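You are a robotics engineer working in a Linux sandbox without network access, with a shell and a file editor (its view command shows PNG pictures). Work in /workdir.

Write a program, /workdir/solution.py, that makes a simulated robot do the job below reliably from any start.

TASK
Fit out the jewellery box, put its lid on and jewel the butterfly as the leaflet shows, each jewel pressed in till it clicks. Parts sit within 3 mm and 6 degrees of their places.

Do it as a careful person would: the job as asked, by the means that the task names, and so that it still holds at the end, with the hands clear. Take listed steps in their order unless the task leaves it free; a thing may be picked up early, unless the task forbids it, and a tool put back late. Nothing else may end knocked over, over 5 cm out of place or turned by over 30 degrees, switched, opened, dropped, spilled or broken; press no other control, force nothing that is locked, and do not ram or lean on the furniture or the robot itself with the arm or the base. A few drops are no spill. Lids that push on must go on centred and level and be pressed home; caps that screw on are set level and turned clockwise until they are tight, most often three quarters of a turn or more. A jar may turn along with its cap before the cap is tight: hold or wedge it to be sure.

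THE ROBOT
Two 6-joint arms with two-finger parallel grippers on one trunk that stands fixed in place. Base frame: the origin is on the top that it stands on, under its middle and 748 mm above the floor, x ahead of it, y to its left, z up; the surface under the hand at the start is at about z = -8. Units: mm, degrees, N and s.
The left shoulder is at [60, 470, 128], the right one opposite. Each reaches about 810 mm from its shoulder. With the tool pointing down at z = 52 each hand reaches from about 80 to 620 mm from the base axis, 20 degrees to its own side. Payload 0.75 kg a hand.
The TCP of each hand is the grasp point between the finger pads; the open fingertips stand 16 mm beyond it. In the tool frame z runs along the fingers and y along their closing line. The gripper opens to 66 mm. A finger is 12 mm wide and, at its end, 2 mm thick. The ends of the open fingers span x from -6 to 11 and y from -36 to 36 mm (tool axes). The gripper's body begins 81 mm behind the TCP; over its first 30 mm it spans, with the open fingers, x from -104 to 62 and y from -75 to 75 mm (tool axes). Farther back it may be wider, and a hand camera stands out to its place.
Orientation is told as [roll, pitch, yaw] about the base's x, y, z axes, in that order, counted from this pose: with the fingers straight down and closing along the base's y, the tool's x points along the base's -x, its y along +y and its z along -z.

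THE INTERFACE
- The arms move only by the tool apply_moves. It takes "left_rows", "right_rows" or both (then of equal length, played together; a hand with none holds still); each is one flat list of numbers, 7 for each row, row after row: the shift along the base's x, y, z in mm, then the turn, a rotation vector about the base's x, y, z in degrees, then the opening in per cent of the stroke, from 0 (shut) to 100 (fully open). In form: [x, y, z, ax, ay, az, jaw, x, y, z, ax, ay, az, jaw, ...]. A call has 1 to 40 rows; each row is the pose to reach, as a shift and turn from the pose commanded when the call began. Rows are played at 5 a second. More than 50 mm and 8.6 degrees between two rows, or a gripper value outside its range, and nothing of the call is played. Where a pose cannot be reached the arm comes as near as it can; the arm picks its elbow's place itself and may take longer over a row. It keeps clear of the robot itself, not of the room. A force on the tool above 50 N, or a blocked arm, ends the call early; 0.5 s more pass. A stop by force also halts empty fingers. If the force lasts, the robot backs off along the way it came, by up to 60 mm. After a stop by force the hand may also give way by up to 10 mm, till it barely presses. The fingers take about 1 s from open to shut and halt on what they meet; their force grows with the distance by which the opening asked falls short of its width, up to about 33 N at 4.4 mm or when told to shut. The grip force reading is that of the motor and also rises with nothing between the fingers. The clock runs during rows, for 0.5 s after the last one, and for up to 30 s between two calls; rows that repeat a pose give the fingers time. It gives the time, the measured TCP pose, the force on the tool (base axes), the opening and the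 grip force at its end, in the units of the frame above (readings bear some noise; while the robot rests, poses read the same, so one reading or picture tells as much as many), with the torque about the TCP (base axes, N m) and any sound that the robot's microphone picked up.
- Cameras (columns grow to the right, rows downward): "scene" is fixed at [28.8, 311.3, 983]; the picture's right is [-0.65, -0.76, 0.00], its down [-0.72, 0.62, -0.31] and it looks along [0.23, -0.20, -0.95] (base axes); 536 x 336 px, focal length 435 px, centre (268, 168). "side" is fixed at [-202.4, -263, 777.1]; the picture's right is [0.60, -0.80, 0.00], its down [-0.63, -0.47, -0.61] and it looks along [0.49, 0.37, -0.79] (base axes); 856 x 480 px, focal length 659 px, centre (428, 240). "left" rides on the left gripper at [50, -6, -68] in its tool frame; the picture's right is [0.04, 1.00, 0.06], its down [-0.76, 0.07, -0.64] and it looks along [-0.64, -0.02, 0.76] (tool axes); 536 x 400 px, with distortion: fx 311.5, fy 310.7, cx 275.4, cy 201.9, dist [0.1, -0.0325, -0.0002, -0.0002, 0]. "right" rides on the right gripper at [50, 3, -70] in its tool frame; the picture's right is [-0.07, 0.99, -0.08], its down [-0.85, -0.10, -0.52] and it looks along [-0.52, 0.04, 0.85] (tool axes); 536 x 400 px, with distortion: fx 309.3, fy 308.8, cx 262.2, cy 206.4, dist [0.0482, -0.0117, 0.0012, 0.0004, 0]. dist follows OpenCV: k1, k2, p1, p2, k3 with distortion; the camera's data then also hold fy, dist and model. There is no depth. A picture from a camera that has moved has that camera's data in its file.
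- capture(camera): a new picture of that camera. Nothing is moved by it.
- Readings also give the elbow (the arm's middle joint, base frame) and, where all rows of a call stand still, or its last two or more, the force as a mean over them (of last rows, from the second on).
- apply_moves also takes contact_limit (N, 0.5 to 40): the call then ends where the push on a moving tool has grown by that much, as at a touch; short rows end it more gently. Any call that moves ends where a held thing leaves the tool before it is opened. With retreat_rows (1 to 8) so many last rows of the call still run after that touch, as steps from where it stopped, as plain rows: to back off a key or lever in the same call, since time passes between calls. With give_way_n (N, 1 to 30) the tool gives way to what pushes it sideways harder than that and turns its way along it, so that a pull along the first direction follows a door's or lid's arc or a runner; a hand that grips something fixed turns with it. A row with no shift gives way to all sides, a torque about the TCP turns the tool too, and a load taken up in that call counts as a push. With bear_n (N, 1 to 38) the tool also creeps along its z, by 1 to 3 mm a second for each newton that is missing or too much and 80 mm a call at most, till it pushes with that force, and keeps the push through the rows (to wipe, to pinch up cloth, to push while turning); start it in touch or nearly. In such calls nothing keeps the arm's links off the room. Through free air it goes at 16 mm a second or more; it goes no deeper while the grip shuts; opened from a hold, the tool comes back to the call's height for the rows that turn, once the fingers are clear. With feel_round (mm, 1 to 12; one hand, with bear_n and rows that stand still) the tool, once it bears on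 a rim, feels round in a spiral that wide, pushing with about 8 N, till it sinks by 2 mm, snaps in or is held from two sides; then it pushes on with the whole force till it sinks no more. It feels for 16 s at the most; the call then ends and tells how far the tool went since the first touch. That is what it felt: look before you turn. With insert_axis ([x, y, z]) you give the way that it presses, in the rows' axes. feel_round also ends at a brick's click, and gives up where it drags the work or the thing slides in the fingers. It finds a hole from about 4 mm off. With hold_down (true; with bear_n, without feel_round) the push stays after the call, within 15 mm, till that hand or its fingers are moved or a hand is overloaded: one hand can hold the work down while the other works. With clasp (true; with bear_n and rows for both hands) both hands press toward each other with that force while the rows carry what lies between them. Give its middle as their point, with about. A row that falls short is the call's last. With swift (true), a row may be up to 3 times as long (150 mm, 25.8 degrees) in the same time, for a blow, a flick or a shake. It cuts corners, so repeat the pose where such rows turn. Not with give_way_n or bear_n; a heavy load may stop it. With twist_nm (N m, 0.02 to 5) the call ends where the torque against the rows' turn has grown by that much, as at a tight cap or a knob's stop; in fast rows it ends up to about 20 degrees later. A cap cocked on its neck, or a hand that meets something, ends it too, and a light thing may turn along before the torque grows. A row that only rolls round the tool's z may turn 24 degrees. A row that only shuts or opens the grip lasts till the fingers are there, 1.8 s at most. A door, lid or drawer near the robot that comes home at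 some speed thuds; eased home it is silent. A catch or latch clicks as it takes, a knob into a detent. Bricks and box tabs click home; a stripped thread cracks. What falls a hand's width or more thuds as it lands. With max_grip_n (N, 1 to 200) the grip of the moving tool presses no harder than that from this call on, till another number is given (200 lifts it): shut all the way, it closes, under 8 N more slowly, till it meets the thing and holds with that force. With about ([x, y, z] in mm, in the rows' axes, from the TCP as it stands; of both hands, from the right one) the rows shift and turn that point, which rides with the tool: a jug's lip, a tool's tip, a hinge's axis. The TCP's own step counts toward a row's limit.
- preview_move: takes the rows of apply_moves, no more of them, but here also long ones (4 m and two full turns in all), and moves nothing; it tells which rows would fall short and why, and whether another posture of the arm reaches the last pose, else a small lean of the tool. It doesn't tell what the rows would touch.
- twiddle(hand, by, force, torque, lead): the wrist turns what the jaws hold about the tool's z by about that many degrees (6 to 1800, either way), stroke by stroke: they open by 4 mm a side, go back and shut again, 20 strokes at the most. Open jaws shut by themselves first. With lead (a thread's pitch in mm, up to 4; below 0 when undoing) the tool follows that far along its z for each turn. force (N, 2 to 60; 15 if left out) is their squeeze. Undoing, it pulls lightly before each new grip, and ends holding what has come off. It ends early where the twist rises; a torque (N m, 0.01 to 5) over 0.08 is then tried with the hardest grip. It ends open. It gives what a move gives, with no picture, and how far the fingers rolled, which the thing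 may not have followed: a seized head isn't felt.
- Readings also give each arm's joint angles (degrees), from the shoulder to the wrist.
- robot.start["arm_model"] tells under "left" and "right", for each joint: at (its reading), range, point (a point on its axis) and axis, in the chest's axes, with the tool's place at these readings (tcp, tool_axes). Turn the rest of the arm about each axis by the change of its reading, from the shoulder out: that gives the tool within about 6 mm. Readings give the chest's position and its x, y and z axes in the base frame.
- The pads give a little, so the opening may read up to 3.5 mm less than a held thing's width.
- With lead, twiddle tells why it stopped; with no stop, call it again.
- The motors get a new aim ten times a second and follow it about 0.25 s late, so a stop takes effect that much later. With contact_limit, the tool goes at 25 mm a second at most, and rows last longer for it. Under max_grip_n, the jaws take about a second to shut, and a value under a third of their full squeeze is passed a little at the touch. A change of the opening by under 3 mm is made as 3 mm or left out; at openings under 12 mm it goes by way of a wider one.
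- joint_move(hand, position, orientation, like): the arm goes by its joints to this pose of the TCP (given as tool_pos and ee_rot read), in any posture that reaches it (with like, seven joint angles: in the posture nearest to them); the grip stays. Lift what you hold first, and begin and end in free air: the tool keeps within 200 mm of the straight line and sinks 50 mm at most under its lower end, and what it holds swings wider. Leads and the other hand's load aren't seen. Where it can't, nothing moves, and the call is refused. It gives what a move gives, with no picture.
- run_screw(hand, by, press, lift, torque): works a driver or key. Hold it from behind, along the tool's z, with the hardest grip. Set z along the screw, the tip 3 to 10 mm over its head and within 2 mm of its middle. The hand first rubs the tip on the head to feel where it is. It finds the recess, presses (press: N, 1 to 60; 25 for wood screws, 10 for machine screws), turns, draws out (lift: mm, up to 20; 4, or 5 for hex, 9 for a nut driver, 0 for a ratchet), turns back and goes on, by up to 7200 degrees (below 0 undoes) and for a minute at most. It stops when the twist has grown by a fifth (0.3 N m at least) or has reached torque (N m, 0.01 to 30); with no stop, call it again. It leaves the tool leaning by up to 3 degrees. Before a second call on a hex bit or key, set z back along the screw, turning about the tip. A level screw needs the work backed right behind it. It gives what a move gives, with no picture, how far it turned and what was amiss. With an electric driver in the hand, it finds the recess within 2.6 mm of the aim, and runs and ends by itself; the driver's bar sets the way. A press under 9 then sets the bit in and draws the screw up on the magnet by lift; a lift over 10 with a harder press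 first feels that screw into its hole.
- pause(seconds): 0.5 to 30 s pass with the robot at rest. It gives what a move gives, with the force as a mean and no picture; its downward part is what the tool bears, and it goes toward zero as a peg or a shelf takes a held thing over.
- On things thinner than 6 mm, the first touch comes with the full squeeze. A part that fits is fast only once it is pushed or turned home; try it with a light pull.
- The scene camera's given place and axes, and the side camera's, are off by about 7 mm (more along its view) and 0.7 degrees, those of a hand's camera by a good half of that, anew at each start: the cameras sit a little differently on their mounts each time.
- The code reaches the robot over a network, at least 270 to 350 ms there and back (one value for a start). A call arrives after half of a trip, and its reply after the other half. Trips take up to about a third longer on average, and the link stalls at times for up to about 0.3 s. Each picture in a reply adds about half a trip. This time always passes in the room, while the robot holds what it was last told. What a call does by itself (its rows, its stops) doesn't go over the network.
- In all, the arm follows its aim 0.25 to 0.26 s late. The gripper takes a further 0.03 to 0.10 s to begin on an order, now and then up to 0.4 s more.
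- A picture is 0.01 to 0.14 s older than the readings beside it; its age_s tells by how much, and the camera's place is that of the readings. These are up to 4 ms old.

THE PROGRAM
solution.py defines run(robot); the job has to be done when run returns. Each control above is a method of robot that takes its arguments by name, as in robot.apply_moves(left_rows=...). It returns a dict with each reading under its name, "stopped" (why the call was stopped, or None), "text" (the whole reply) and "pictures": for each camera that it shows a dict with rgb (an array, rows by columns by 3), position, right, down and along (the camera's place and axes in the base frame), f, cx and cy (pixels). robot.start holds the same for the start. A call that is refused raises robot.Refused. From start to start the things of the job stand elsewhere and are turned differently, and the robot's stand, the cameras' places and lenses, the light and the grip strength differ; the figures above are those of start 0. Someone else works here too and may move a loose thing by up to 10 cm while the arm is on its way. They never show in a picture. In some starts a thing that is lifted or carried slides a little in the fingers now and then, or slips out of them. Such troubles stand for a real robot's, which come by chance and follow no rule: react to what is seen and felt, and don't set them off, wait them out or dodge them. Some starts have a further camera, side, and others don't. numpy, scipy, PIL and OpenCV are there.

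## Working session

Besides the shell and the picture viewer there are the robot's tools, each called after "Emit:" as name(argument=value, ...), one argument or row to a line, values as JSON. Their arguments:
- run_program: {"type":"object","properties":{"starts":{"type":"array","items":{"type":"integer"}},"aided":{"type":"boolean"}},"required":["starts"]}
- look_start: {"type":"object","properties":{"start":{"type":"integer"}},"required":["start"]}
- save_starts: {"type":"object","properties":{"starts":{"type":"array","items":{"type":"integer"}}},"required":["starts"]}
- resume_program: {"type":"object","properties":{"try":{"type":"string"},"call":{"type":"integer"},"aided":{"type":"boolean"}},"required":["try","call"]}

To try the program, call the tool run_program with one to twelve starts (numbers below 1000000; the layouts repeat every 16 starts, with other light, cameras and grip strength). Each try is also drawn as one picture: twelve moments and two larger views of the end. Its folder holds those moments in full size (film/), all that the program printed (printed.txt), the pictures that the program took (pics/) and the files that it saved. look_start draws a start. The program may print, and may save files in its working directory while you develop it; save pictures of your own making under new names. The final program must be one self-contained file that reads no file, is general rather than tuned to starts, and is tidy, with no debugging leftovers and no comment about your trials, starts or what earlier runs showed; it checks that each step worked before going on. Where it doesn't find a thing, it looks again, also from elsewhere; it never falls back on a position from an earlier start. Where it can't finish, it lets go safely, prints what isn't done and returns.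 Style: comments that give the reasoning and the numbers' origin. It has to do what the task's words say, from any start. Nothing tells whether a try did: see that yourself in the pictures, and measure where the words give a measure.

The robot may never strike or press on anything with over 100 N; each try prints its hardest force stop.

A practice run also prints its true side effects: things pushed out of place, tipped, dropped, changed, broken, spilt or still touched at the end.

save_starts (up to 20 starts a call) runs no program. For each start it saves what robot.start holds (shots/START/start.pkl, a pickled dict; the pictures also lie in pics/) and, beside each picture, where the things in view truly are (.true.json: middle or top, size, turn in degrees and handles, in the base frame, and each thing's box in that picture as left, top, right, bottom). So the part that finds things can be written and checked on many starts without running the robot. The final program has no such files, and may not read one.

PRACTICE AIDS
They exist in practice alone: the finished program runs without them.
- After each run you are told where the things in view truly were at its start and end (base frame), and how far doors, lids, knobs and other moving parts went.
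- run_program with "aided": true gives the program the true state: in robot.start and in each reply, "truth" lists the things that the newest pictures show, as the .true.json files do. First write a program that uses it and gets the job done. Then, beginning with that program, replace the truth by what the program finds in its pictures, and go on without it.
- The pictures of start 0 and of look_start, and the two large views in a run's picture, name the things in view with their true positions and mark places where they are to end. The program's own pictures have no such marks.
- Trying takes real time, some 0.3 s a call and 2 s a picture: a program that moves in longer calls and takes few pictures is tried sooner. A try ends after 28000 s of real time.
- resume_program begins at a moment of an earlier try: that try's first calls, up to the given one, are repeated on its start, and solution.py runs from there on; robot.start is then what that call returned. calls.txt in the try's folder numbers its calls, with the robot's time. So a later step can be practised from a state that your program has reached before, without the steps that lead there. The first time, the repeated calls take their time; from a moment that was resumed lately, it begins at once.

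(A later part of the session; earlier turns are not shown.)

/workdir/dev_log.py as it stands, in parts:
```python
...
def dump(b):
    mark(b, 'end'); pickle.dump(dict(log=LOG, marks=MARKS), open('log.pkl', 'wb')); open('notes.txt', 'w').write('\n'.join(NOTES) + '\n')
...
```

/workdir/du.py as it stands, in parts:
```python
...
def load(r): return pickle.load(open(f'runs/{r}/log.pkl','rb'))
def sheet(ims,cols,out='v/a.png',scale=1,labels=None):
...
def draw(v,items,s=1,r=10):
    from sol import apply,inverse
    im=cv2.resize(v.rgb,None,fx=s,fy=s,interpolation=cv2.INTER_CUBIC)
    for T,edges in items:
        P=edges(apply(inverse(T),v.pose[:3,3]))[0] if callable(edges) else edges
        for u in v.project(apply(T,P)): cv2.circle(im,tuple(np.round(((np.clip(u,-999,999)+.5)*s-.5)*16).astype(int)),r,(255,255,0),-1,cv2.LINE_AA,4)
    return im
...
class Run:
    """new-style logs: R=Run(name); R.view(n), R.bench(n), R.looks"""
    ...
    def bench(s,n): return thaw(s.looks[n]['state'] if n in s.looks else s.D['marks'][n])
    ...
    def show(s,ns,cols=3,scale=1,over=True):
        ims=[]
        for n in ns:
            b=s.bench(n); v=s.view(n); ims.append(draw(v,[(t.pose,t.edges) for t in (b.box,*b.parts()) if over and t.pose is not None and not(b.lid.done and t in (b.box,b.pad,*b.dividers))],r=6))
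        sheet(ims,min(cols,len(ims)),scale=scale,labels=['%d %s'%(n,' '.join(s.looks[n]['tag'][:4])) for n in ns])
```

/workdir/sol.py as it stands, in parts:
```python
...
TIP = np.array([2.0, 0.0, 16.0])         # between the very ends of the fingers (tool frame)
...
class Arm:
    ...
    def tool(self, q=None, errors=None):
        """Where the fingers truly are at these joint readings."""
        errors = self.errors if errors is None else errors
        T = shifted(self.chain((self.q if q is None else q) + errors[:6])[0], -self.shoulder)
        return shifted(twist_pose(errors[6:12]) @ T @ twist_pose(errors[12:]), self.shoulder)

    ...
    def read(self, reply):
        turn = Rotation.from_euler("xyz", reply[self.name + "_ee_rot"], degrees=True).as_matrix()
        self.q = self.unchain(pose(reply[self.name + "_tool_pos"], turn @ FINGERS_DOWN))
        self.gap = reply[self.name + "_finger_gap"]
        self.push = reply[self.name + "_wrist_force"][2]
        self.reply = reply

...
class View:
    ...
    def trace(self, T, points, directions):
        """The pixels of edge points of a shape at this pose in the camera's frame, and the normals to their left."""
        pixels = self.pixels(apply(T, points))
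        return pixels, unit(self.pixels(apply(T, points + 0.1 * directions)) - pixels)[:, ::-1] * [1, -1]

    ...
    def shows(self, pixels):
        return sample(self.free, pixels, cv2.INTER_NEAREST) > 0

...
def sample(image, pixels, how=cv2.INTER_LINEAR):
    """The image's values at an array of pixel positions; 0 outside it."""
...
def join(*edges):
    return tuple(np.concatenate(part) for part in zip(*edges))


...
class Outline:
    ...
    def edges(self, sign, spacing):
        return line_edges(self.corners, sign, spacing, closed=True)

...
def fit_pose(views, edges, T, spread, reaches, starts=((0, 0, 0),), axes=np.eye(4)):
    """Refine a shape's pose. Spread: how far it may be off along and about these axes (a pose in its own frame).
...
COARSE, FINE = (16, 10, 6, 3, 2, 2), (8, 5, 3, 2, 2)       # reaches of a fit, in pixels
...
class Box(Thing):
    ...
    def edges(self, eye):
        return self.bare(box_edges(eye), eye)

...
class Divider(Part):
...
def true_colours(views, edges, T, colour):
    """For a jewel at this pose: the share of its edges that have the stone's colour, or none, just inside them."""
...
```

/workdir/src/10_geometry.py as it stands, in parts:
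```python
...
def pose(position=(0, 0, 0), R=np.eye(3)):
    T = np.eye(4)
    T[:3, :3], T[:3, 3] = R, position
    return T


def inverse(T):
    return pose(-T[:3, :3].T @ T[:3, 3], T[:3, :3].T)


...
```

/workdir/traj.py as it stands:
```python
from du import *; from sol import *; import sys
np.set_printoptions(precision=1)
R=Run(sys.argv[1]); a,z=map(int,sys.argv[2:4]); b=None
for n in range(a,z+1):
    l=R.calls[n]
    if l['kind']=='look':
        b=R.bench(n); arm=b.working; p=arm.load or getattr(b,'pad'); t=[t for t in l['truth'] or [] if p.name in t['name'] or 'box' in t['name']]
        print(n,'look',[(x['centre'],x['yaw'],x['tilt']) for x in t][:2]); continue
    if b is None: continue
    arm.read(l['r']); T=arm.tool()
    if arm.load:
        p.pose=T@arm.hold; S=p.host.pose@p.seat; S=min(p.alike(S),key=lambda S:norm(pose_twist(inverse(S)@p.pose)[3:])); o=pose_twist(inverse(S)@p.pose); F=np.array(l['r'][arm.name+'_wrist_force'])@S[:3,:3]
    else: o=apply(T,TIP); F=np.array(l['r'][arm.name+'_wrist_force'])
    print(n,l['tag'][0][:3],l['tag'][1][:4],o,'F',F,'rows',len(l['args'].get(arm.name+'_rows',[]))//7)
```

View /workdir/v/a.png

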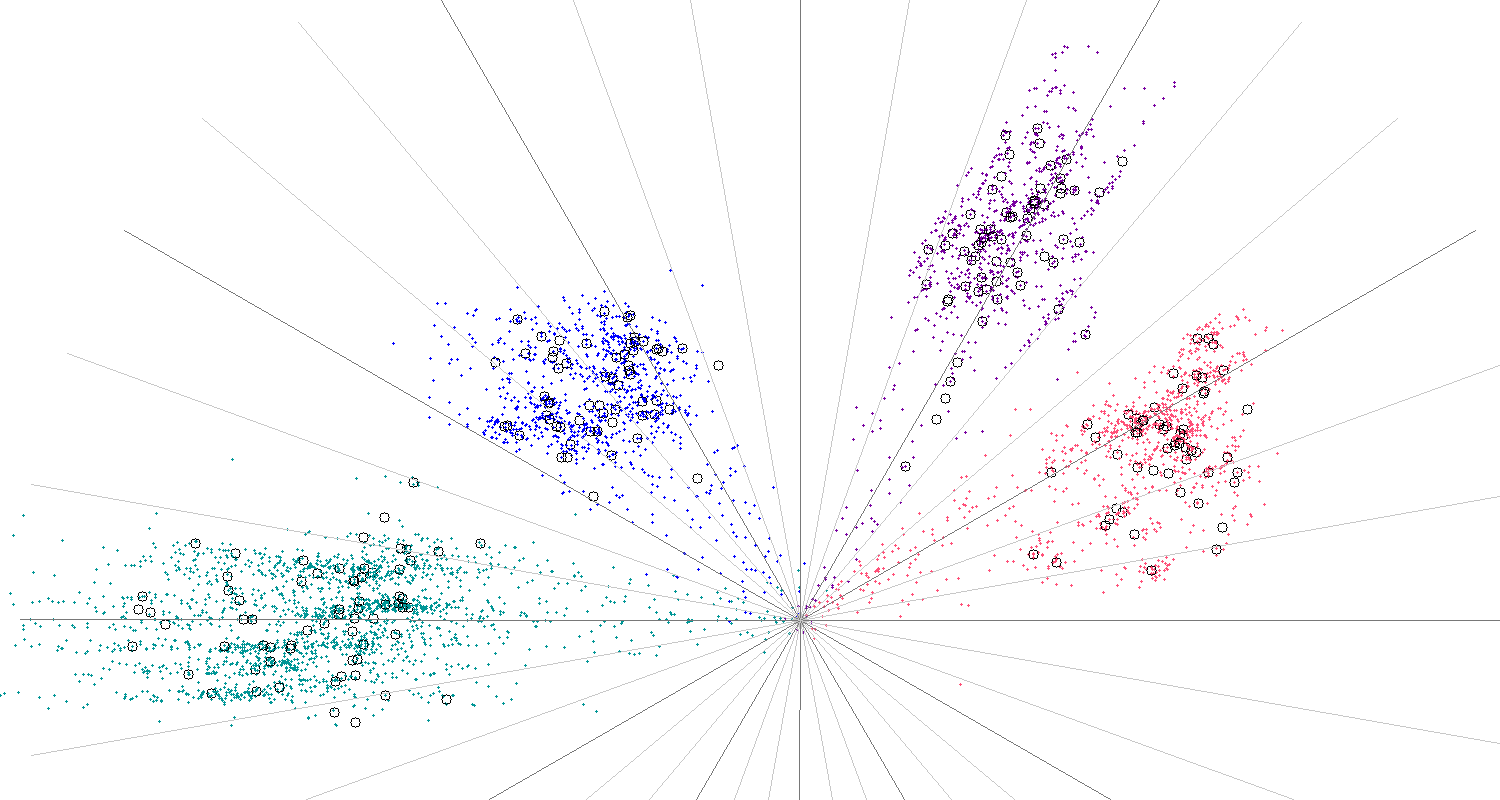

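```bash
cd /workdir && export OMP_NUM_THREADS=1 && cp -r src src_ctx9 && cat t49.py t50.py; cat ed.py; cat build.py; time python3 t48.py | tail -3
```

```text
# all hypotheses' fits for each jewel inspection
from du import *; from sol import *; import sys,time
S=pickle.load(open('insp.pkl','rb')); k=int(sys.argv[1]); out={}
for i,s in enumerate(S):
    if i%2!=k: continue
    views=[copy.copy(v) for v in s['views']]
    for v in views: v.rgb=np.float32(v.rgb)
    places = grid(*[np.arange(-10.5, 11, 1.5)] * 2, (-6, -3, 0, 3)) + s['pose'][:3, 3]; fits=[]
    if s['t'] and s['t']['tilt']<5 and i%6>1: continue
    for kind in JEWELS:
        radius, colour = JEWELS[kind]; edges = partial(jewel_edges, radius, colour)
        for slant, loose in ((0, 0), (74 - 3.3 * radius, 3), (68, 5), (93, 2), (132, 6), (180, 0)):
            turns = [rot_z(yaw) @ rot_y(slant) for yaw in range(0, 360, 20 if loose else 360)]
            for T in match(views, edges, turns, places, 0.8)[:2]:
                fit = fit_pose(views, edges, T, (3, 3, 2, 3 * loose + 0.01, loose + 0.01, 0.01), FINE)
                fits.append((kind,fit.pose,fit.share,fit.found,true_colours(views, edges, fit.pose, colour)))
    out[i]=fits
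pickle.dump(out,open('fits%d.pkl'%k,'wb'))
from du import *; from sol import *; import sys,time
np.set_printoptions(precision=2)
S=pickle.load(open('insp.pkl','rb')); F={**pickle.load(open('fits0.pkl','rb')),**pickle.load(open('fits1.pkl','rb'))}
rows=[]
for i,fits in sorted(F.items()):
    s=S[i]; t=s['t']
    f=max(fits,key=lambda f:f[2]*f[4]*(1.25 if tilt(f[1])<5 else 1))
    J=Jewel([f[0]],f[1]); low=apply(f[1],J.hull)[:,2].min()-s['table']
    base=angle_between(*[v.pose[:3,3]-f[1][:3,3] for v in s['views']])
    rows.append((t is not None,f[2]*f[4],'%3d %s:%d %-12s t%3d sh %.2f n%3d col %.2f w %.2f low %5.1f x %3d base %2d | %s'%(i,s['r'].replace('start',''),s['n'],f[0][:12],tilt(f[1]),f[2],f[3],f[4],f[2]*f[4],low,f[1][0,3],base,t and '%s t%d d%.0f'%(t['name'][:12],t['tilt'],norm(t['centre']-s['pose'][:3,3])))))
print('FALSE');  [print(r[2]) for r in sorted([r for r in rows if not r[0]],key=lambda r:-r[1])[:30]]
print('TRUE');  [print(r[2]) for r in sorted([r for r in rows if r[0]],key=lambda r:r[1])[:45]]
import glob
def sub(f,a,b):
    f=glob.glob('src/%s*'%f)[0] if isinstance(f,int) else f
    s=open(f).read(); assert s.count(a)==1,(f,a,s.count(a)); open(f,'w').write(s.replace(a,b))
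def redo(f,name,new,nth=0):
    """replace a whole def/class (by its header text) with new text"""
    f=glob.glob('src/%s*'%f)[0] if isinstance(f,int) else f
    L=open(f).read().split('\n'); i=[k for k,l in enumerate(L) if l.strip().startswith(('def %s('%name,'class %s('%name,'class %s:'%name))][nth]
    ind=len(L[i])-len(L[i].lstrip()); j=i+1
    while j<len(L) and (not L[j].strip() or len(L[j])-len(L[j].lstrip())>ind): j+=1
    if new:
        while not L[j-1].strip(): j-=1
    open(f,'w').write('\n'.join(L[:i]+(new.strip('\n').split('\n') if new else [])+L[j:]))
import glob,sys
src='\n'.join(open(f).read().rstrip('\n')+'\n' for f in sorted(glob.glob('src/*.py')))
open('sol.py','w').write(src)
extra=''.join('\n\n'+open(f).read() for f in sys.argv[1:])
open('solution.py','w').write(src+extra)
714 382 [198  61   1  31  30  11]
real	0m26.288s
user	0m23.748s
sys	0m2.251s
```

```bash
cd /workdir && export OMP_NUM_THREADS=1 && python3 - <<'E'
s=open('t49.py').read()
s=s.replace("S=pickle","""def raw(views, edges, T, colour):
    out=[]
    for view in views:
        seen = inverse(view.pose) @ T
        points, directions, signs = edges(inverse(seen)[:3, 3])
        pixels, normals = view.trace(seen, points, directions)
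        inside = pixels + np.multiply.outer((1.2, 2.6), normals) * view.focal[0] / seen[2, 3]
        ok=view.shows(pixels); out.append((sample(view.rgb, inside)[:,ok].astype(np.uint8),signs[ok]))
    return np.concatenate([o[0] for o in out],1),np.concatenate([o[1] for o in out]).astype(np.int8)
S=pickle""",1).replace("true_colours(views, edges, fit.pose, colour)))","true_colours(views, edges, fit.pose, colour),raw(views, edges, fit.pose, colour),slant))").replace("and i%6>1: continue","and i%6>1 and 'start87' not in s['r'] and 'start74' not in s['r']: continue")
open('t49.py','w').write(s)
E
(nohup python3 t49.py 0 > o0.txt 2>&1 &); (nohup python3 t49.py 1 > o1.txt 2>&1 &); grep -n "TROUBLE\|=====\|STOPPED" runs/024_start94/notes.txt | cut -c1-150; sed -n 1,48p runs/024_start94/notes.txt | cut -c1-190
```

```text
7:119 324s ===== 0 long divider
26:159 446s TROUBLE the long divider has shifted in the fingers
49:218 600s TROUBLE the long divider has shifted in the fingers
70:275 727s ===== 1 short divider
87:313 815s ===== 2 short divider
104:354 913s ===== 3 ring pad
133:417 1062s ===== 4 lid
147:475 1170s ===== 5 small pink jewel
165:515 1252s ===== 6 small pink jewel
182:557 1349s ===== 7 small teal jewel
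201:604 1453s ===== 8 small teal jewel
218:641 1539s ===== 9 small blue jewel
235:683 1640s ===== 10 small blue jewel
250:749 1814s TROUBLE no hand can get at the jewel
254:760 1847s TROUBLE no hand can get at the jewel
297:890 2145s ===== 11 large teal jewel
344:1039 2533s ===== 12 large teal jewel
376:1103 2668s ===== 13 large purple jewel
395:1149 2775s ===== 14 large purple jewel
74 197s adjust True 27
74 197s find_clasp [0. 0. 0. 2. 0. 0. 0. 0. 2. 0. 0. 0. 0. 0. 0. 0. 0. 2. 0. 0.]
119 324s inspect right True ['ring pad'] [ 348.8 -118.    24.5] y-148 t1 TRUE purple ri [ 348 -122   23] y-148 t0 
119 324s take_stock board [273.6 -17.7  -2.8] y-96 t0; long divider [289.4 -19.4  22.6] y84 t0; short divider [334.4  10.9  22.6] y86 t0; short divider [353.2  16.6  22.5] y84 t0 [247  27]1 
119 324s table -3.19 [-0.3  0.2 -0.1  0.1  0.2  5.7 -1.8  2.2  0.1  0.1 -0.3  0.1  1.3 -0.1  0.9  0.1  0.1 -0.1] [-0.8  0.5 -1.1  4.2  1.6 -0.7  1.9 -1.8 -2.   0.6 -0.1 -0.2  1.3 -0.2  0.4 -
119 324s MARK 
119 324s ===== 0 long divider
124 342s inspect left True ['long divi'] [289.5 -19.5  22.9] y84 t0 TRUE long divi [289 -22  22] y84 t0 
124 342s plan left lean 0 at [0. 0. 4.] cost 0.07 open 14.00 direct 0.1s
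129 361s track long divider 3 True 1.00/72 [-0.   0.2  0.5 -0.   0.   0.1]
131 364s track long divider 1 True 1.00/72 [ 0.1 -0.  -0.  -0.   0.   0. ]
133 370s lower from [ 0.5 -0.7  0.8] to [ 0.5 -0.7  0.8] push 5.70
135 372s check_hold gap 3.00 0.95/57 [ 2.5  0.1 -2.7  0.   1.1 -0.2]  slid [ 2.5  0.1 -2.9] [ 0.   1.1 -0.2] TRUE long divi [288 -22  22] y84 t0
138 382s check_hold gap 3.00 0.90/54 [ 0.3  0.  -0.6  0.   0.5  0.1]  slid [ 2.8  0.1 -3.6] [ 0.   1.6 -0.1] TRUE long divi [276 232 114] y-85 t4
138 382s track box 3 True 0.87/94 [-0.1 -0.   0.1  0.  -0.   0.1]
140 386s check_hold gap 3.00 0.90/53 [ 0.   0.  -0.1 -0.   0.1  0. ]  slid [ 2.9  0.1 -3.7] [ 0.   1.7 -0.1] TRUE long divi [276 231  75] y-85 t5
140 386s track box 1 True 0.89/81 [-0.2  0.1  0.   0.  -0.  -0. ]
147 412s check_hold gap 3.00 0.66/39 [ 0.3 -0.1 -6.7 -0.1 -2.6 -0.1] UNSEEN slid [ 2.9  0.1 -3.7] [ 0.   1.7 -0.1] TRUE long divi [276 230 117] y-85 t17
147 412s track box 3 True 0.92/98 [ 1.   0.1 -0.1  0.  -0.   0. ]
149 415s check_hold gap 3.00 0.71/42 [ 0.3  0.1 -6.7  0.1 -2.6  0.2]  slid [  3.    0.2 -10.3] [ 0.1 -1.   0.2] TRUE long divi [276 229  78] y-84 t17
149 415s track box 1 True 0.88/80 [ 0.1 -0.7  0.1  0.  -0.   0. ]
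157 442s check_hold gap 3.00 0.55/33 [ 0.1  0.1 -1.   0.  -1.2  0.1] UNSEEN slid [  3.    0.2 -10.3] [ 0.1 -1.   0.2] TRUE long divi [277 229 112] y-84 t17
157 442s track box 3 True 0.87/90 [ 0.3  0.  -0.2  0.  -0.  -0.1]
159 446s check_hold gap 3.00 0.63/37 [ 0.1  0.  -1.   0.  -1.1  0.1] UNSEEN slid [  3.    0.2 -10.3] [ 0.1 -1.   0.2] TRUE long divi [276 229  71] y-84 t17
159 446s track box 1 True 0.90/81 [-0.2 -0.6  0.3  0.  -0.  -0.1]
159 446s TROUBLE the long divider has shifted in the fingers
162 455s check_hold gap 3.00 0.67/41 [ 0.5  0.  -1.   0.  -2.9  0.1] UNSEEN slid [  3.    0.2 -10.3] [ 0.1 -1.   0.2] TRUE long divi [133 160  30] y40 t14
165 462s lower from [ 0.2 -0.2  6.4] to [1.2 2.3 6.6] push 21.00
176 483s track box 4 True 0.94/572 [-0.5 -0.2 -0.3  0.  -0.   0. ]
176 483s locate box [274.9 240.5  -3.5] y-84 t0 TRUE walnut je [276 238  22] y-85 t0
180 490s inspect left True ['long divi'] [132.8 159.4  12. ] y41 t1 TRUE long divi [133 157  11] y40 t0 
180 490s plan left lean 0 at [0. 0. 4.] cost 0.49 open 14.00 direct 0.1s
184 504s track long divider 3 True 0.92/66 [ 0.1 -0.1 -0.1  0.  -0.  -0. ]
186 507s track long divider 1 True 0.92/66 [ 0.2  0.2 -0.1  0.  -0.   0.1]
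188 513s lower from [ 1.2  0.2 -0.3] to [ 1.2  0.2 -0.3] push 3.40
190 515s check_hold gap 3.00 0.98/60 [ 2.7  0.1 -2.8  0.   1.4 -0.1]  slid [ 1.5  0.1 -3.3] [ 0.   1.4 -0.1] TRUE long divi [133 157  11] y40 t1
193 522s check_hold gap 3.00 0.92/56 [ 0.3  0.  -0.6  0.   0.4 -0. ]  slid [ 1.8  0.1 -4. ] [ 0.   1.9 -0.1] TRUE long divi [278 232 113] y95 t4
193 522s track box 3 True 0.88/92 [-0.  -0.   0.2  0.  -0.   0.1]
195 526s check_hold gap 3.00 0.92/56 [ 0.   0.  -0.1  0.   0.   0. ]  slid [ 1.9  0.1 -4. ] [ 0.   1.9 -0.1] TRUE long divi [277 230  74] y95 t4
195 526s track box 1 True 0.93/88 [ 0.1 -0.1  0.2  0.  -0.  -0.1]
205 560s check_hold gap 3.00 0.67/40 [ 0.3 -0.1 -5.3 -0.  -2.4  0. ] UNSEEN slid [ 1.9  0.1 -4. ] [ 0.   1.9 -0.1] TRUE long divi [277 229 116] y95 t17
205 560s track box 3 True 0.89/98 [ 0.4  0.  -0.2  0.  -0.   0.2]
207 564s check_hold gap 3.00 0.68/41 [ 0.3 -0.1 -5.3 -0.  -2.3 -0. ]  slid [ 2.   0.  -9.3] [ 0.  -0.4 -0.1] TRUE long divi [278 228  76] y96 t17
207 564s track box 1 True 0.91/86 [ 0.3 -0.7  0.3 -0.  -0.  -0.1]
216 596s check_hold gap 3.00 0.58/35 [ 0.6 -0.1 -4.7 -0.1 -3.4  0. ] UNSEEN slid [ 2.   0.  -9.3] [ 0.  -0.4 -0.1] TRUE long divi [278 230 115] y95 t17
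216 596s track box 3 True 0.89/93 [ 0.3  0.  -0.1  0.  -0.   0. ]
218 600s check_hold gap 3.00 0.48/29 [ 0.6 -0.1 -3.7 -0.  -2.7 -0.1] UNSEEN slid [ 2.   0.  -9.3] [ 0.  -0.4 -0.1] TRUE long divi [278 230  77] y96 t17
218 600s track box 1 True 0.80/73 [-0.2 -0.4  0.   0.  -0.   0.1]
```

```bash
cd /workdir && export OMP_NUM_THREADS=1 && sed -n 49,104p runs/024_start94/notes.txt | grep -v " track " | cut -c1-170; sed -n 147,200p runs/024_start94/notes.txt | grep check_hold | cut -c1-170;  python3 -c "
from du import *
R=Run('024_start94')
R.show([131,135,138,140,147,149],over=True)
"; python3 traj.py 024_start94 140 146
```

```text
218 600s TROUBLE the long divider has shifted in the fingers
221 609s check_hold gap 3.00 0.74/45 [ 0.8  0.1 -4.   0.1 -5.9  0.2]  slid [  2.9   0.2 -13.1] [ 0.1 -6.3  0.1] TRUE long divi [133 159  34] y-140 t14
224 615s lower from [1.  0.8 7. ] to [1.3 1.8 5.7] push 17.00
235 637s locate box [276.  239.1  -3.4] y-84 t0 TRUE walnut je [277 236  22] y-85 t0
239 644s inspect left True ['long divi'] [132.1 160.4  11.7] y41 t0 TRUE long divi [133 158  11] y-140 t0 
239 644s plan left lean 0 at [0. 0. 4.] cost 0.15 open 14.00 direct 0.1s
247 662s lower from [ 0.2 -0.9 -0.2] to [ 0.2 -0.9 -0.2] push 4.20
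249 663s check_hold gap 3.00 1.00/60 [ 2.5  0.  -2.7  0.   1.2 -0.1]  slid [ 2.7  0.  -4. ] [ 0.   1.3 -0.1] TRUE long divi [132 159  11] y-140 t0
252 672s check_hold gap 3.00 0.93/56 [ 0.2  0.  -0.5  0.   0.4 -0. ]  slid [ 3.   0.1 -4.5] [ 0.   1.7 -0.1] TRUE long divi [279 229 112] y96 t4
254 676s check_hold gap 3.00 0.92/55 [ 0.1  0.  -0.1  0.   0.1  0. ]  slid [ 3.   0.1 -4.6] [ 0.   1.7 -0.1] TRUE long divi [278 229  75] y95 t4
265 709s lower from [ 1.1 -2.3 13.5] to [-0.2 -1.8  4. ] push 21.40
268 714s press push 16.70 off [ 0.2 -0.2  4. ] clicks 0
275 727s in_box 0.98/181 [ 0.3 -0.1  1.2  0.   0.1  0. ]
275 727s inspect left True ['long divi'] [276.1 236.   21.7] y-84 t0 TRUE long divi [277 233  21] y95 t0 off [ 0.3 -0.1  1.2  0.   0.1  0. ]
275 727s MARK 
275 727s ===== 1 short divider
279 738s inspect left True ['short div'] [334.5  11.3  22.4] y86 t0 TRUE short div [334   8  22] y86 t0 
279 738s plan left lean 0 at [-22.   0.   4.] cost 4.19 open 9.00 direct 0.2s
287 755s lower from [0.7 0.6 0.8] to [0.7 0.6 0.8] push 4.80
289 756s check_hold gap 3.00 1.00/50 [ 0.3  0.1 -0.1  0.  -0.  -0.2]  slid [-0.4  0.1 -2.4] [ 0.  -0.1 -0.2] TRUE short div [333   8  22] y86 t1
292 765s check_hold gap 3.00 0.86/43 [ 0.  -0.  -0.2 -0.   0.1  0. ]  slid [-0.3  0.1 -2.6] [ 0.   0.1 -0.1] TRUE short div [285 206 116] y-174 t4
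294 768s check_hold gap 3.00 0.96/48 [ 0.   0.  -0.1  0.   0.1  0. ]  slid [-0.3  0.1 -2.7] [ 0.   0.2 -0.1] TRUE short div [285 206  79] y-174 t4
303 796s lower from [-0.5 -1.1 12.6] to [ 0.4 -0.7  1. ] push 19.10
306 800s press push 15.60 off [-0.3 -1.2  0.9] clicks 0
313 815s in_box 1.00/136 [-0.3 -0.7  0.4  0.  -0.1 -0.1]
313 815s inspect left True ['short div'] [280.3 207.   20.9] y6 t0 TRUE short div [281 204  21] y-174 t0 off [-0.3 -0.7  0.4  0.  -0.1 -0.1]
313 815s MARK 
313 815s ===== 2 short divider
317 828s inspect left True ['short div'] [353.1  16.7  22.3] y84 t0 TRUE short div [353  13  22] y84 t0 
317 828s plan left lean 0 at [-22.   0.   4.] cost 0.01 open 14.00 direct 0.1s
325 845s lower from [-1.1 -0.4  0.4] to [-1.1 -0.4  0.4] push 4.50
327 847s check_hold gap 3.00 0.96/48 [-1.8  0.  -0.9 -0.  -1.8  0. ]  slid [-1.2  0.  -1.1] [-0.  -1.7  0. ] TRUE short div [353  13  22] y84 t0
330 855s check_hold gap 3.00 0.94/46 [ 0.1 -0.   1.7 -0.   1.8 -0.2]  slid [-0.9  0.1  1.3] [-0.   0.1 -0.2] TRUE short div [278 260 116] y-174 t2
332 859s check_hold gap 3.00 1.00/50 [ 0.1  0.  -0.9 -0.   0.7  0. ]  slid [-0.7  0.1  0.6] [-0.   0.7 -0.1] TRUE short div [278 261  80] y-174 t4
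344 894s lower from [ 0.  -1.9 13.3] to [-0.7 -1.5 -0.2] push 22.60
347 898s press push 11.00 off [ 0.7 -0.3 -0. ] clicks 0
354 913s in_box 1.00/136 [ 0.6 -0.4  0.1  0.  -0.1 -0.1]
354 913s inspect left True ['short div'] [274.3 264.2  21. ] y6 t0 TRUE short div [275 261  21] y-174 t0 off [ 0.6 -0.4  0.1  0.  -0.1 -0.1]
354 913s MARK 
354 913s ===== 3 ring pad
494 1214s check_hold gap 16.20 0.92/35 [ 1.   0.1 -0.2  0.   0.  -0. ]  slid [-0.4  0.1 -1.5] [ 0.  -0.1 -0. ] TRUE small pin [263 110   7] y-6 t1
497 1220s check_hold gap 16.20 0.73/27 [ 0.3  0.  -0.7  0.  -0.  -0. ]  slid [-0.1  0.1 -2.2] [ 0.1 -0.1 -0. ] TRUE small pin [301 203 113] y15 t1
499 1223s check_hold gap 16.20 0.84/31 [0.  0.  0.1 0.  0.1 0. ]  slid [-0.   0.1 -2.1] [ 0.1 -0.1 -0. ] TRUE small pin [302 205  73] y15 t1
531 1293s check_hold gap 16.20 0.83/38 [ 0.3  0.  -0.1 -0.   0.2  0. ]  slid [0.6 0.  0.2] [-0.   0.1  0. ] TRUE small pin [201 -13  12] y-6 t0
534 1302s check_hold gap 16.20 0.74/34 [ 0.3  0.1 -0.1  0.  -0.4  0. ]  slid [0.9 0.1 0.1] [-0.  -0.3  0. ] TRUE small pin [296 264 116] y90 t0
536 1306s check_hold gap 16.20 0.72/33 [ 0.3  0.1 -0.9  0.  -0.2 -0. ]  slid [ 1.2  0.2 -0.8] [ 0.  -0.5  0. ] TRUE small pin [296 264  75] y91 t0
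579 1404s check_hold gap 16.20 0.89/33 [ 0.1  0.1 -0.1 -0.   0.3  0. ]  slid [-0.1  0.1 -0.6] [-0.   0.3  0. ] TRUE small tea [206  29  12] y38 t0
582 1412s check_hold gap 16.20 0.92/34 [ 0.3  0.1 -0.5 -0.   0.1 -0. ]  slid [ 0.2  0.1 -1.1] [-0.1  0.4  0. ] TRUE small tea [266 205 115] y-31 t0
584 1416s check_hold gap 16.20 0.95/35 [ 0.   0.1 -0.2 -0.   0.1  0. ]  slid [ 0.2  0.2 -1.3] [-0.1  0.5  0. ] TRUE small tea [266 206  75] y-31 t0
140 look [([274.0, 239.0, 22.0], -85.0, 0), ([276.0, 231.0, 75.0], -85.0, 5)]
141 gli seat [ 3.5 -0.2 52.5  0.2 -2.8  0.2] F [1.8 2.  4.8] rows 5
142 gli seat [-1.6 -3.  27.9 -0.3 -1.3  0. ] F [ 7.6  7.1 -2.3] rows 33
143 gli seat [-0.4 -0.2 24.   0.3 -0.4 -0.1] F [7.  4.7 5.2] rows 19
144 gli seat [ 2.   0.9 21.2  0.8 -1.   0.2] F [ 3.8  5.  11.9] rows 19
145 gli seat [ 3.6 -0.8 60.5  0.5 -1.  -0.2] F [ 0.   0.5 -8.2] rows 13
146 gli trav [ 4.4  0.4 97.2  0.  -3.  -0.1] F [-0.1  0.2 -8.1] rows 10
```

View /workdir/v/a.png

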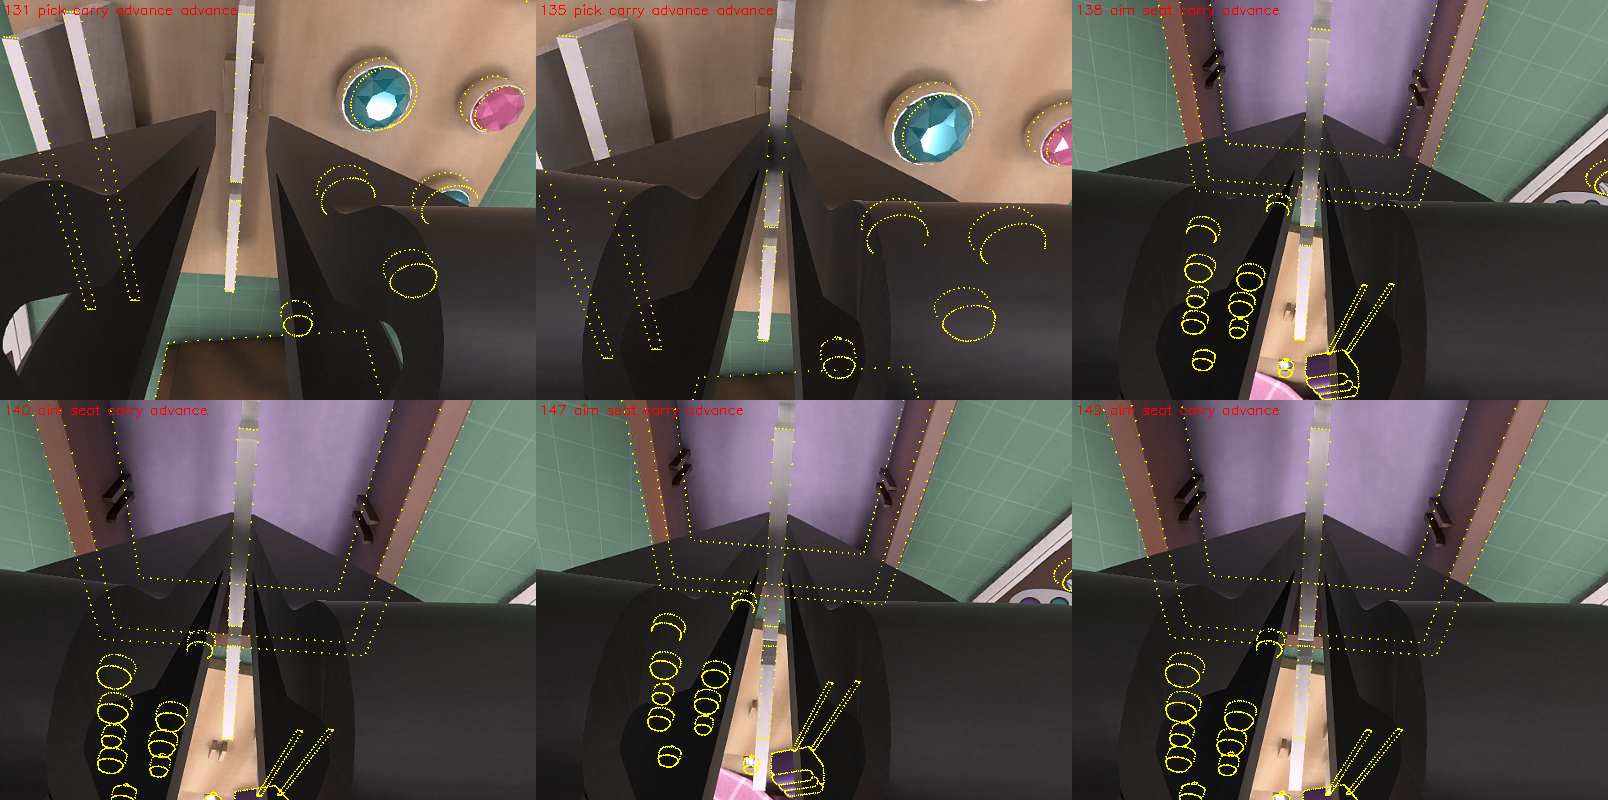

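```bash
cd /workdir && export OMP_NUM_THREADS=1 && cat > t60.py <<'E'
from du import *; from sol import *; import sys,glob,os,re
np.set_printoptions(precision=1)
out=[]
for d in sorted(glob.glob('runs/02[2-9]_*')):
    L=open(d+'/notes.txt').read().split('\n'); r=os.path.basename(d); R=None
    for a,l in zip(L,L[1:]):
        if 'check_hold' in l and 'lower' in a and ' div' in l:
            n=int(l.split()[0]); R=R or Run(r)
            if 'pick' not in R.looks[n]['tag']: continue
            ns=[k for k in sorted(R.looks) if k>=n][:3]; b=R.bench(n); arm=getattr(b,R.looks[n]['h']); V=[R.view(k,b) for k in ns]
            for v in V: v.tool=arm.tool(v.q); v.rgb=np.uint8(v.rgb); v.arm=None
            out.append(dict(r=r,n=n,views=V,hold=arm.hold,half=arm.load.half,grasp=arm.grasp.pose,note=l))
pickle.dump(out,open('holds.pkl','wb'))
for o in out:
    v=np.array(re.search(r'\[(.*?)\]',o['note']).group(1).split(),float)
    if abs(v[2])>1.2 or abs(v[4])>0.9 or abs(v[0])>1.7: print(o['r'],o['n'],o['half'],o['grasp'][0,3].round(),v)
print(len(out))
E
python3 t60.py | tail -40; grep -n "def divider_edges" -A14 src/40_shapes.py
```

```text
022_start41 217 55.5 -23.0 [-1.8  0.1 -0.8  0.  -0.9 -0.1]
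022_start49 135 80.5 7.0 [ 0.4  0.  -1.3  0.   0.1 -0.5]
022_start50 140 80.5 7.0 [ 0.8 -0.  -1.7  0.   0.9 -0.5]
022_start50 220 55.5 -20.0 [-0.8  0.2 -0.7  0.1 -1.1  0. ]
022_start54 136 80.5 5.0 [ 2.7  0.2 -3.6  0.   1.7 -0.1]
022_start54 180 55.5 -23.0 [-1.9 -0.1 -0.5 -0.  -0.1 -0.2]
022_start57 134 80.5 5.0 [-0.1  0.   0.   0.  -1.4 -0.3]
022_start57 177 55.5 -20.0 [-0.3 -0.1 -1.1 -0.  -1.1 -0.4]
022_start63 135 80.5 7.0 [ 0.6 -0.1 -1.3 -0.   0.6  0. ]
022_start63 224 55.5 -28.0 [-2.1  0.1 -0.9  0.  -1.  -0.3]
022_start67 130 80.5 2.0 [-0.5 -0.  -1.8 -0.   0.5  0.1]
022_start74 133 80.5 7.0 [ 0.7 -0.  -1.  -0.   1.  -0.1]
022_start75 137 80.5 5.0 [ 0.8 -0.1 -0.6 -0.   1.1 -0.1]
023_start57 137 80.5 5.0 [ 0.   0.   0.   0.   1.  -0.3]
023_start75 220 55.5 -23.0 [-3.4 -0.1 -1.2 -0.1 -1.8 -0.4]
023_start78 222 55.5 -20.0 [-1.3  0.2 -1.1  0.1 -1.  -0.2]
023_start81 193 80.5 7.0 [ 0.4  0.1 -1.4  0.1  0.5 -0.6]
023_start82 135 80.5 7.0 [ 0.2 -0.1 -0.6  0.   1.4 -0.6]
023_start90 134 80.5 7.0 [-0.2  0.  -0.9 -0.  -1.6  0.2]
024_start74 134 80.5 7.0 [-2.6  0.1  2.6  0.  -0.9 -0.3]
024_start87 187 55.5 -20.0 [-0.9 -0.  -0.8 -0.  -1.8  0.1]
024_start91 143 80.5 5.0 [ 0.6  0.1 -0.9  0.   1.  -0.1]
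024_start94 135 80.5 2.0 [ 2.5  0.1 -2.7  0.   1.1 -0.2]
024_start94 190 80.5 2.0 [ 2.7  0.1 -2.8  0.   1.4 -0.1]
024_start94 249 80.5 2.0 [ 2.5  0.  -2.7  0.   1.2 -0.1]
024_start94 327 55.5 -20.0 [-1.8  0.  -0.9 -0.  -1.8  0. ]
024_start97 135 80.5 7.0 [ 0.1  0.1  0.3  0.   1.4 -0.1]
118
95:def divider_edges(half):
96-    """The light top face of a divider; that of the long one is parted by its notches."""
97-    notches = np.add.outer((-SLOT_X, SLOT_X), (-3.8, 3.8)).ravel() if half > 70 else []
98-    edges = []
99-    for a, b in np.reshape([-half, *notches, half], (-1, 2)):
100-        corners = np.array([(a, -1, 1), (b, -1, 1), (b, 1, 1), (a, 1, 1), (a, -1, 1)]) * (1, DIVIDER_HALF, DIVIDER_TOP)
101-        # Only the short ends tell where it is along its length, so their points lie closer.
102-        edges += [line_edges(corners[k:k + 2], BRIGHTER, 0.7 if k % 2 else 4) for k in range(4)]
103-    return join(*edges)
104-
105-
106-def pad_edges(eye, in_cell=False):
107-    """The pad's purple outline, and its rolls, which are lighter than their grooves and than the gaps in its cell."""
108-    block = Outline(PAD_BLOCK, eye)
109-    rolls = [Outline(points, eye) for points in sorted(PAD_ROLLS, key=lambda points: norm(points.mean(0) - eye))]
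```

```bash
cd /workdir && export OMP_NUM_THREADS=1 && cat > t61.py <<'E'
from du import *; from sol import *; import sys,glob,os,re
np.set_printoptions(precision=1)
S=pickle.load(open('holds.pkl','rb')); ims=[];L=[]
for o in S:
    v=copy.copy(o['views'][0]); v.rgb=np.float32(v.rgb); p=Divider('d',o['half']); p.pose=v.tool@o['hold']; grip=inverse(o['hold'])@pose(TIP-4*Z)
    val=np.array(re.search(r'\[(.*?)\]',o['note']).group(1).split(),float)
    if abs(val[2])>1.6 or abs(val[4])>1.3 or abs(val[0])>2:
        spread=np.array(p.slack); print(o['r'],o['n'],o['half'])
        for s in [0*X,2*X,-2*X,*np.outer((2.5,-2.5),spread*np.eye(6)[4])]:
            print('   ',' | '.join('%s %d chi %.1f'%(f.values[[0,2,4]],f.found,((f.values/spread)**2).sum()) for f in [fit_pose([v],p.edges,p.pose,spread,re_,[s],grip) for re_ in (COARSE,FINE)]))
        if len(ims)<16:
            for it in ([],[(p.pose,p.edges)]): ims.append(draw(v,it,2,14)[:,400:560]); L.append(o['r'][-7:]+':%d'%o['n'])
sheet(ims[:10],10,labels=L)
E
python3 t61.py | tail -100
```

```text
022_start50 140 80.5
    [ 0.8 -1.7  0.9] 52 chi 3.9 | [ 0.8 -1.8  0.9] 52 chi 3.9
    [ 0.8 -1.7  0.9] 52 chi 3.8 | [ 0.8 -1.8  0.9] 52 chi 3.9
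    [ 0.8 -1.8  0.9] 52 chi 3.9 | [-1.3  0.1 -0. ] 49 chi 0.8
    [ 0.8 -1.7  0.9] 52 chi 3.8 | [ 0.8 -1.8  0.9] 52 chi 3.9
    [ 0.8 -1.8  0.9] 52 chi 3.9 | [ 0.8 -1.8  0.9] 52 chi 3.9
022_start54 136 80.5
    [ 2.7 -3.6  1.7] 52 chi 16.4 | [-0.4 -0.4  0.4] 46 chi 0.3
    [ 2.7 -3.6  1.7] 52 chi 16.3 | [ 2.6 -3.6  1.7] 52 chi 16.3
    [-0.3 -0.4  0.4] 47 chi 0.3 | [-0.4 -0.4  0.4] 46 chi 0.3
    [ 2.7 -3.6  1.7] 52 chi 16.4 | [-0.4 -0.4  0.4] 46 chi 0.3
    [ 2.7 -3.6  1.7] 52 chi 16.4 | [ 2.1 -2.1 -1.5] 47 chi 6.8
022_start57 134 80.5
    [-0.1  0.  -1.4] 59 chi 1.0 | [-0.1  0.  -1.5] 60 chi 1.0
    [-0.1  0.  -1.4] 60 chi 1.0 | [ 1.7 -1.8 -0.7] 58 chi 4.4
    [-0.1  0.  -1.5] 60 chi 1.0 | [-0.1  0.  -1.5] 60 chi 1.0
    [-0.1  0.  -1.4] 60 chi 1.0 | [ 0.3 -0.8  0.5] 60 chi 0.9
    [-0.1  0.  -1.5] 60 chi 1.0 | [-0.1  0.  -1.4] 59 chi 1.0
022_start63 224 55.5
    [-2.1 -0.9 -1. ] 49 chi 2.7 | [-0.8 -0.8 -1.6] 45 chi 2.2
    [-2.1 -0.9 -1. ] 49 chi 2.7 | [ 0.5 -0.6 -1.2] 36 chi 1.4
    [-2.1 -0.9 -1. ] 49 chi 2.7 | [-2.1 -0.9 -1. ] 49 chi 2.7
    [-2.1 -0.9 -1. ] 49 chi 2.7 | [-2.1 -0.9 -1. ] 49 chi 2.7
    [-2.1 -0.9 -1. ] 49 chi 2.7 | [-0.8 -0.8 -1.6] 45 chi 2.2
022_start67 130 80.5
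    [-0.5 -1.8  0.5] 69 chi 3.6 | [-0.5 -1.8  0.5] 69 chi 3.6
    [-0.5 -1.8  0.5] 69 chi 3.6 | [ 0.8 -0.9 -0.8] 55 chi 1.2
    [-0.5 -1.8  0.5] 69 chi 3.6 | [-0.5 -1.8  0.5] 69 chi 3.6
    [-0.5 -1.8  0.5] 69 chi 3.6 | [-0.5 -1.8  0.5] 69 chi 3.6
    [-0.5 -1.8  0.5] 69 chi 3.6 | [-0.5 -1.8  0.5] 69 chi 3.6
023_start75 220 55.5
    [-3.4 -1.2 -1.8] 44 chi 6.0 | [ 0.9 -0.6 -1.7] 28 chi 2.2
    [-3.4 -1.2 -1.7] 44 chi 5.9 | [ 0.8 -0.7 -1.7] 28 chi 2.1
    [-3.4 -1.2 -1.8] 44 chi 6.0 | [-3.5 -1.2 -1.8] 44 chi 6.0
    [-3.2 -0.9 -0.7] 36 chi 4.4 | [-3.  -0.8 -0. ] 33 chi 3.5
    [-3.4 -1.2 -1.8] 44 chi 6.0 | [-2.  -1.2 -2.4] 37 chi 5.8
023_start82 135 80.5
    [ 0.2 -0.6  1.4] 64 chi 1.8 | [ 0.2 -0.6  1.4] 64 chi 1.8
    [ 0.2 -0.6  1.4] 64 chi 1.8 | [ 0.2 -0.6  1.4] 64 chi 1.8
    [ 0.2 -0.6  1.4] 64 chi 1.8 | [-1.8  1.4  0.3] 58 chi 3.2
    [ 0.2 -0.6  1.4] 64 chi 1.8 | [ 0.2 -0.6  1.4] 64 chi 1.8
    [ 0.2 -0.6  1.4] 64 chi 1.8 | [ 0.2 -0.6  1.4] 64 chi 1.8
023_start90 134 80.5
    [-0.2 -0.9 -1.6] 43 chi 2.0 | [-0.7 -0.7  0. ] 42 chi 0.6
    [-0.7 -0.7  0. ] 42 chi 0.6 | [-0.7 -0.7  0. ] 42 chi 0.6
    [-0.7 -0.7  0. ] 42 chi 0.6 | [-0.7 -0.7  0. ] 42 chi 0.6
    [-0.7 -0.7  0. ] 42 chi 0.6 | [-0.7 -0.7  0. ] 42 chi 0.6
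    [-0.7 -0.7  0. ] 42 chi 0.6 | [-0.2 -0.9 -1.6] 43 chi 2.0
024_start74 134 80.5
    [ 0.6  0.4 -1.4] 51 chi 1.2 | [0.7 0.1 0.1] 54 chi 0.3
    [0.7 0.1 0.1] 53 chi 0.3 | [ 0.6  0.4 -1.4] 51 chi 1.2
    [-2.6  2.6 -0.9] 58 chi 8.8 | [-2.3  0.5 -0.3] 57 chi 1.8
    [ 0.6  0.4 -1.4] 51 chi 1.2 | [ 0.9 -0.4  2. ] 53 chi 2.3
    [ 0.6  0.4 -1.3] 51 chi 1.1 | [ 0.6  0.4 -1.4] 51 chi 1.2
024_start87 187 55.5
    [-0.9 -0.8 -1.8] 50 chi 2.2 | [-0.6 -0.2  0.4] 50 chi 0.2
    [-0.6 -0.2  0.4] 50 chi 0.2 | [-0.6 -0.2  0.4] 50 chi 0.2
    [-0.9 -0.8 -1.7] 50 chi 2.2 | [-0.6 -0.2  0.4] 50 chi 0.2
    [-0.6 -0.2  0.4] 50 chi 0.2 | [-0.6 -0.2  0.4] 50 chi 0.2
    [-0.9 -0.8 -1.8] 50 chi 2.2 | [-0.9 -0.8 -1.8] 50 chi 2.2
024_start94 135 80.5
    [ 2.5 -2.7  1.1] 57 chi 9.6 | [ 0.2 -0.1  0.3] 57 chi 0.1
    [ 2.5 -2.7  1.1] 57 chi 9.6 | [ 2.5 -2.7  1.1] 57 chi 9.6
    [ 0.2 -0.1  0.3] 57 chi 0.1 | [ 0.2 -0.1  0.3] 57 chi 0.1
    [ 2.5 -2.7  1.1] 57 chi 9.6 | [ 0.2 -0.1  0.3] 57 chi 0.1
    [ 2.5 -2.7  1.1] 57 chi 9.6 | [ 2.  -1.6 -0.8] 59 chi 4.1
024_start94 190 80.5
    [ 2.7 -2.8  1.4] 60 chi 10.7 | [ 0.3 -0.2  0.6] 56 chi 0.2
    [ 2.7 -2.8  1.4] 60 chi 10.7 | [ 2.7 -2.8  1.4] 60 chi 10.7
    [ 2.7 -2.8  1.4] 60 chi 10.7 | [ 0.4 -0.3  0.7] 57 chi 0.3
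    [ 2.7 -2.8  1.4] 60 chi 10.7 | [ 0.3 -0.2  0.6] 56 chi 0.2
    [ 2.7 -2.8  1.4] 60 chi 10.7 | [ 1.9 -1.3 -1. ] 54 chi 3.0
024_start94 249 80.5
    [ 2.5 -2.7  1.2] 60 chi 9.5 | [-0.4  0.6  0.1] 56 chi 0.4
    [ 2.5 -2.7  1.2] 60 chi 9.5 | [ 2.5 -2.7  1.2] 60 chi 9.5
    [-0.4  0.6  0.1] 56 chi 0.4 | [-0.4  0.6  0.1] 56 chi 0.4
    [ 2.5 -2.7  1.2] 60 chi 9.5 | [-0.4  0.6  0.1] 56 chi 0.4
    [ 2.5 -2.7  1.2] 60 chi 9.5 | [ 1.7 -1.1 -1.4] 52 chi 2.8
024_start94 327 55.5
    [ 0.2 -0.2 -0.1] 46 chi 0.1 | [ 0.2 -0.2 -0.1] 46 chi 0.1
    [ 0.2 -0.2 -0.1] 46 chi 0.1 | [ 0.2 -0.2 -0.1] 46 chi 0.1
    [ 0.2 -0.2 -0.1] 46 chi 0.1 | [ 0.2 -0.2 -0.1] 46 chi 0.1
    [ 0.2 -0.2 -0.1] 46 chi 0.1 | [ 0.2 -0.2 -0.1] 46 chi 0.1
    [-1.8 -0.9 -1.8] 48 chi 3.0 | [-1.7 -0.8 -1.7] 48 chi 2.6
024_start97 135 80.5
    [0.1 0.3 1.4] 73 chi 1.0 | [0.1 0.3 1.4] 73 chi 1.0
    [0.1 0.3 1.4] 73 chi 1.0 | [0.1 0.3 1.4] 73 chi 1.0
    [0.1 0.3 1.4] 73 chi 1.0 | [0.1 0.3 1.4] 73 chi 1.0
    [0.1 0.3 1.4] 73 chi 1.0 | [0.1 0.3 1.4] 73 chi 1.0
    [0.1 0.3 1.4] 73 chi 1.0 | [0.1 0.3 1.4] 73 chi 1.0
```

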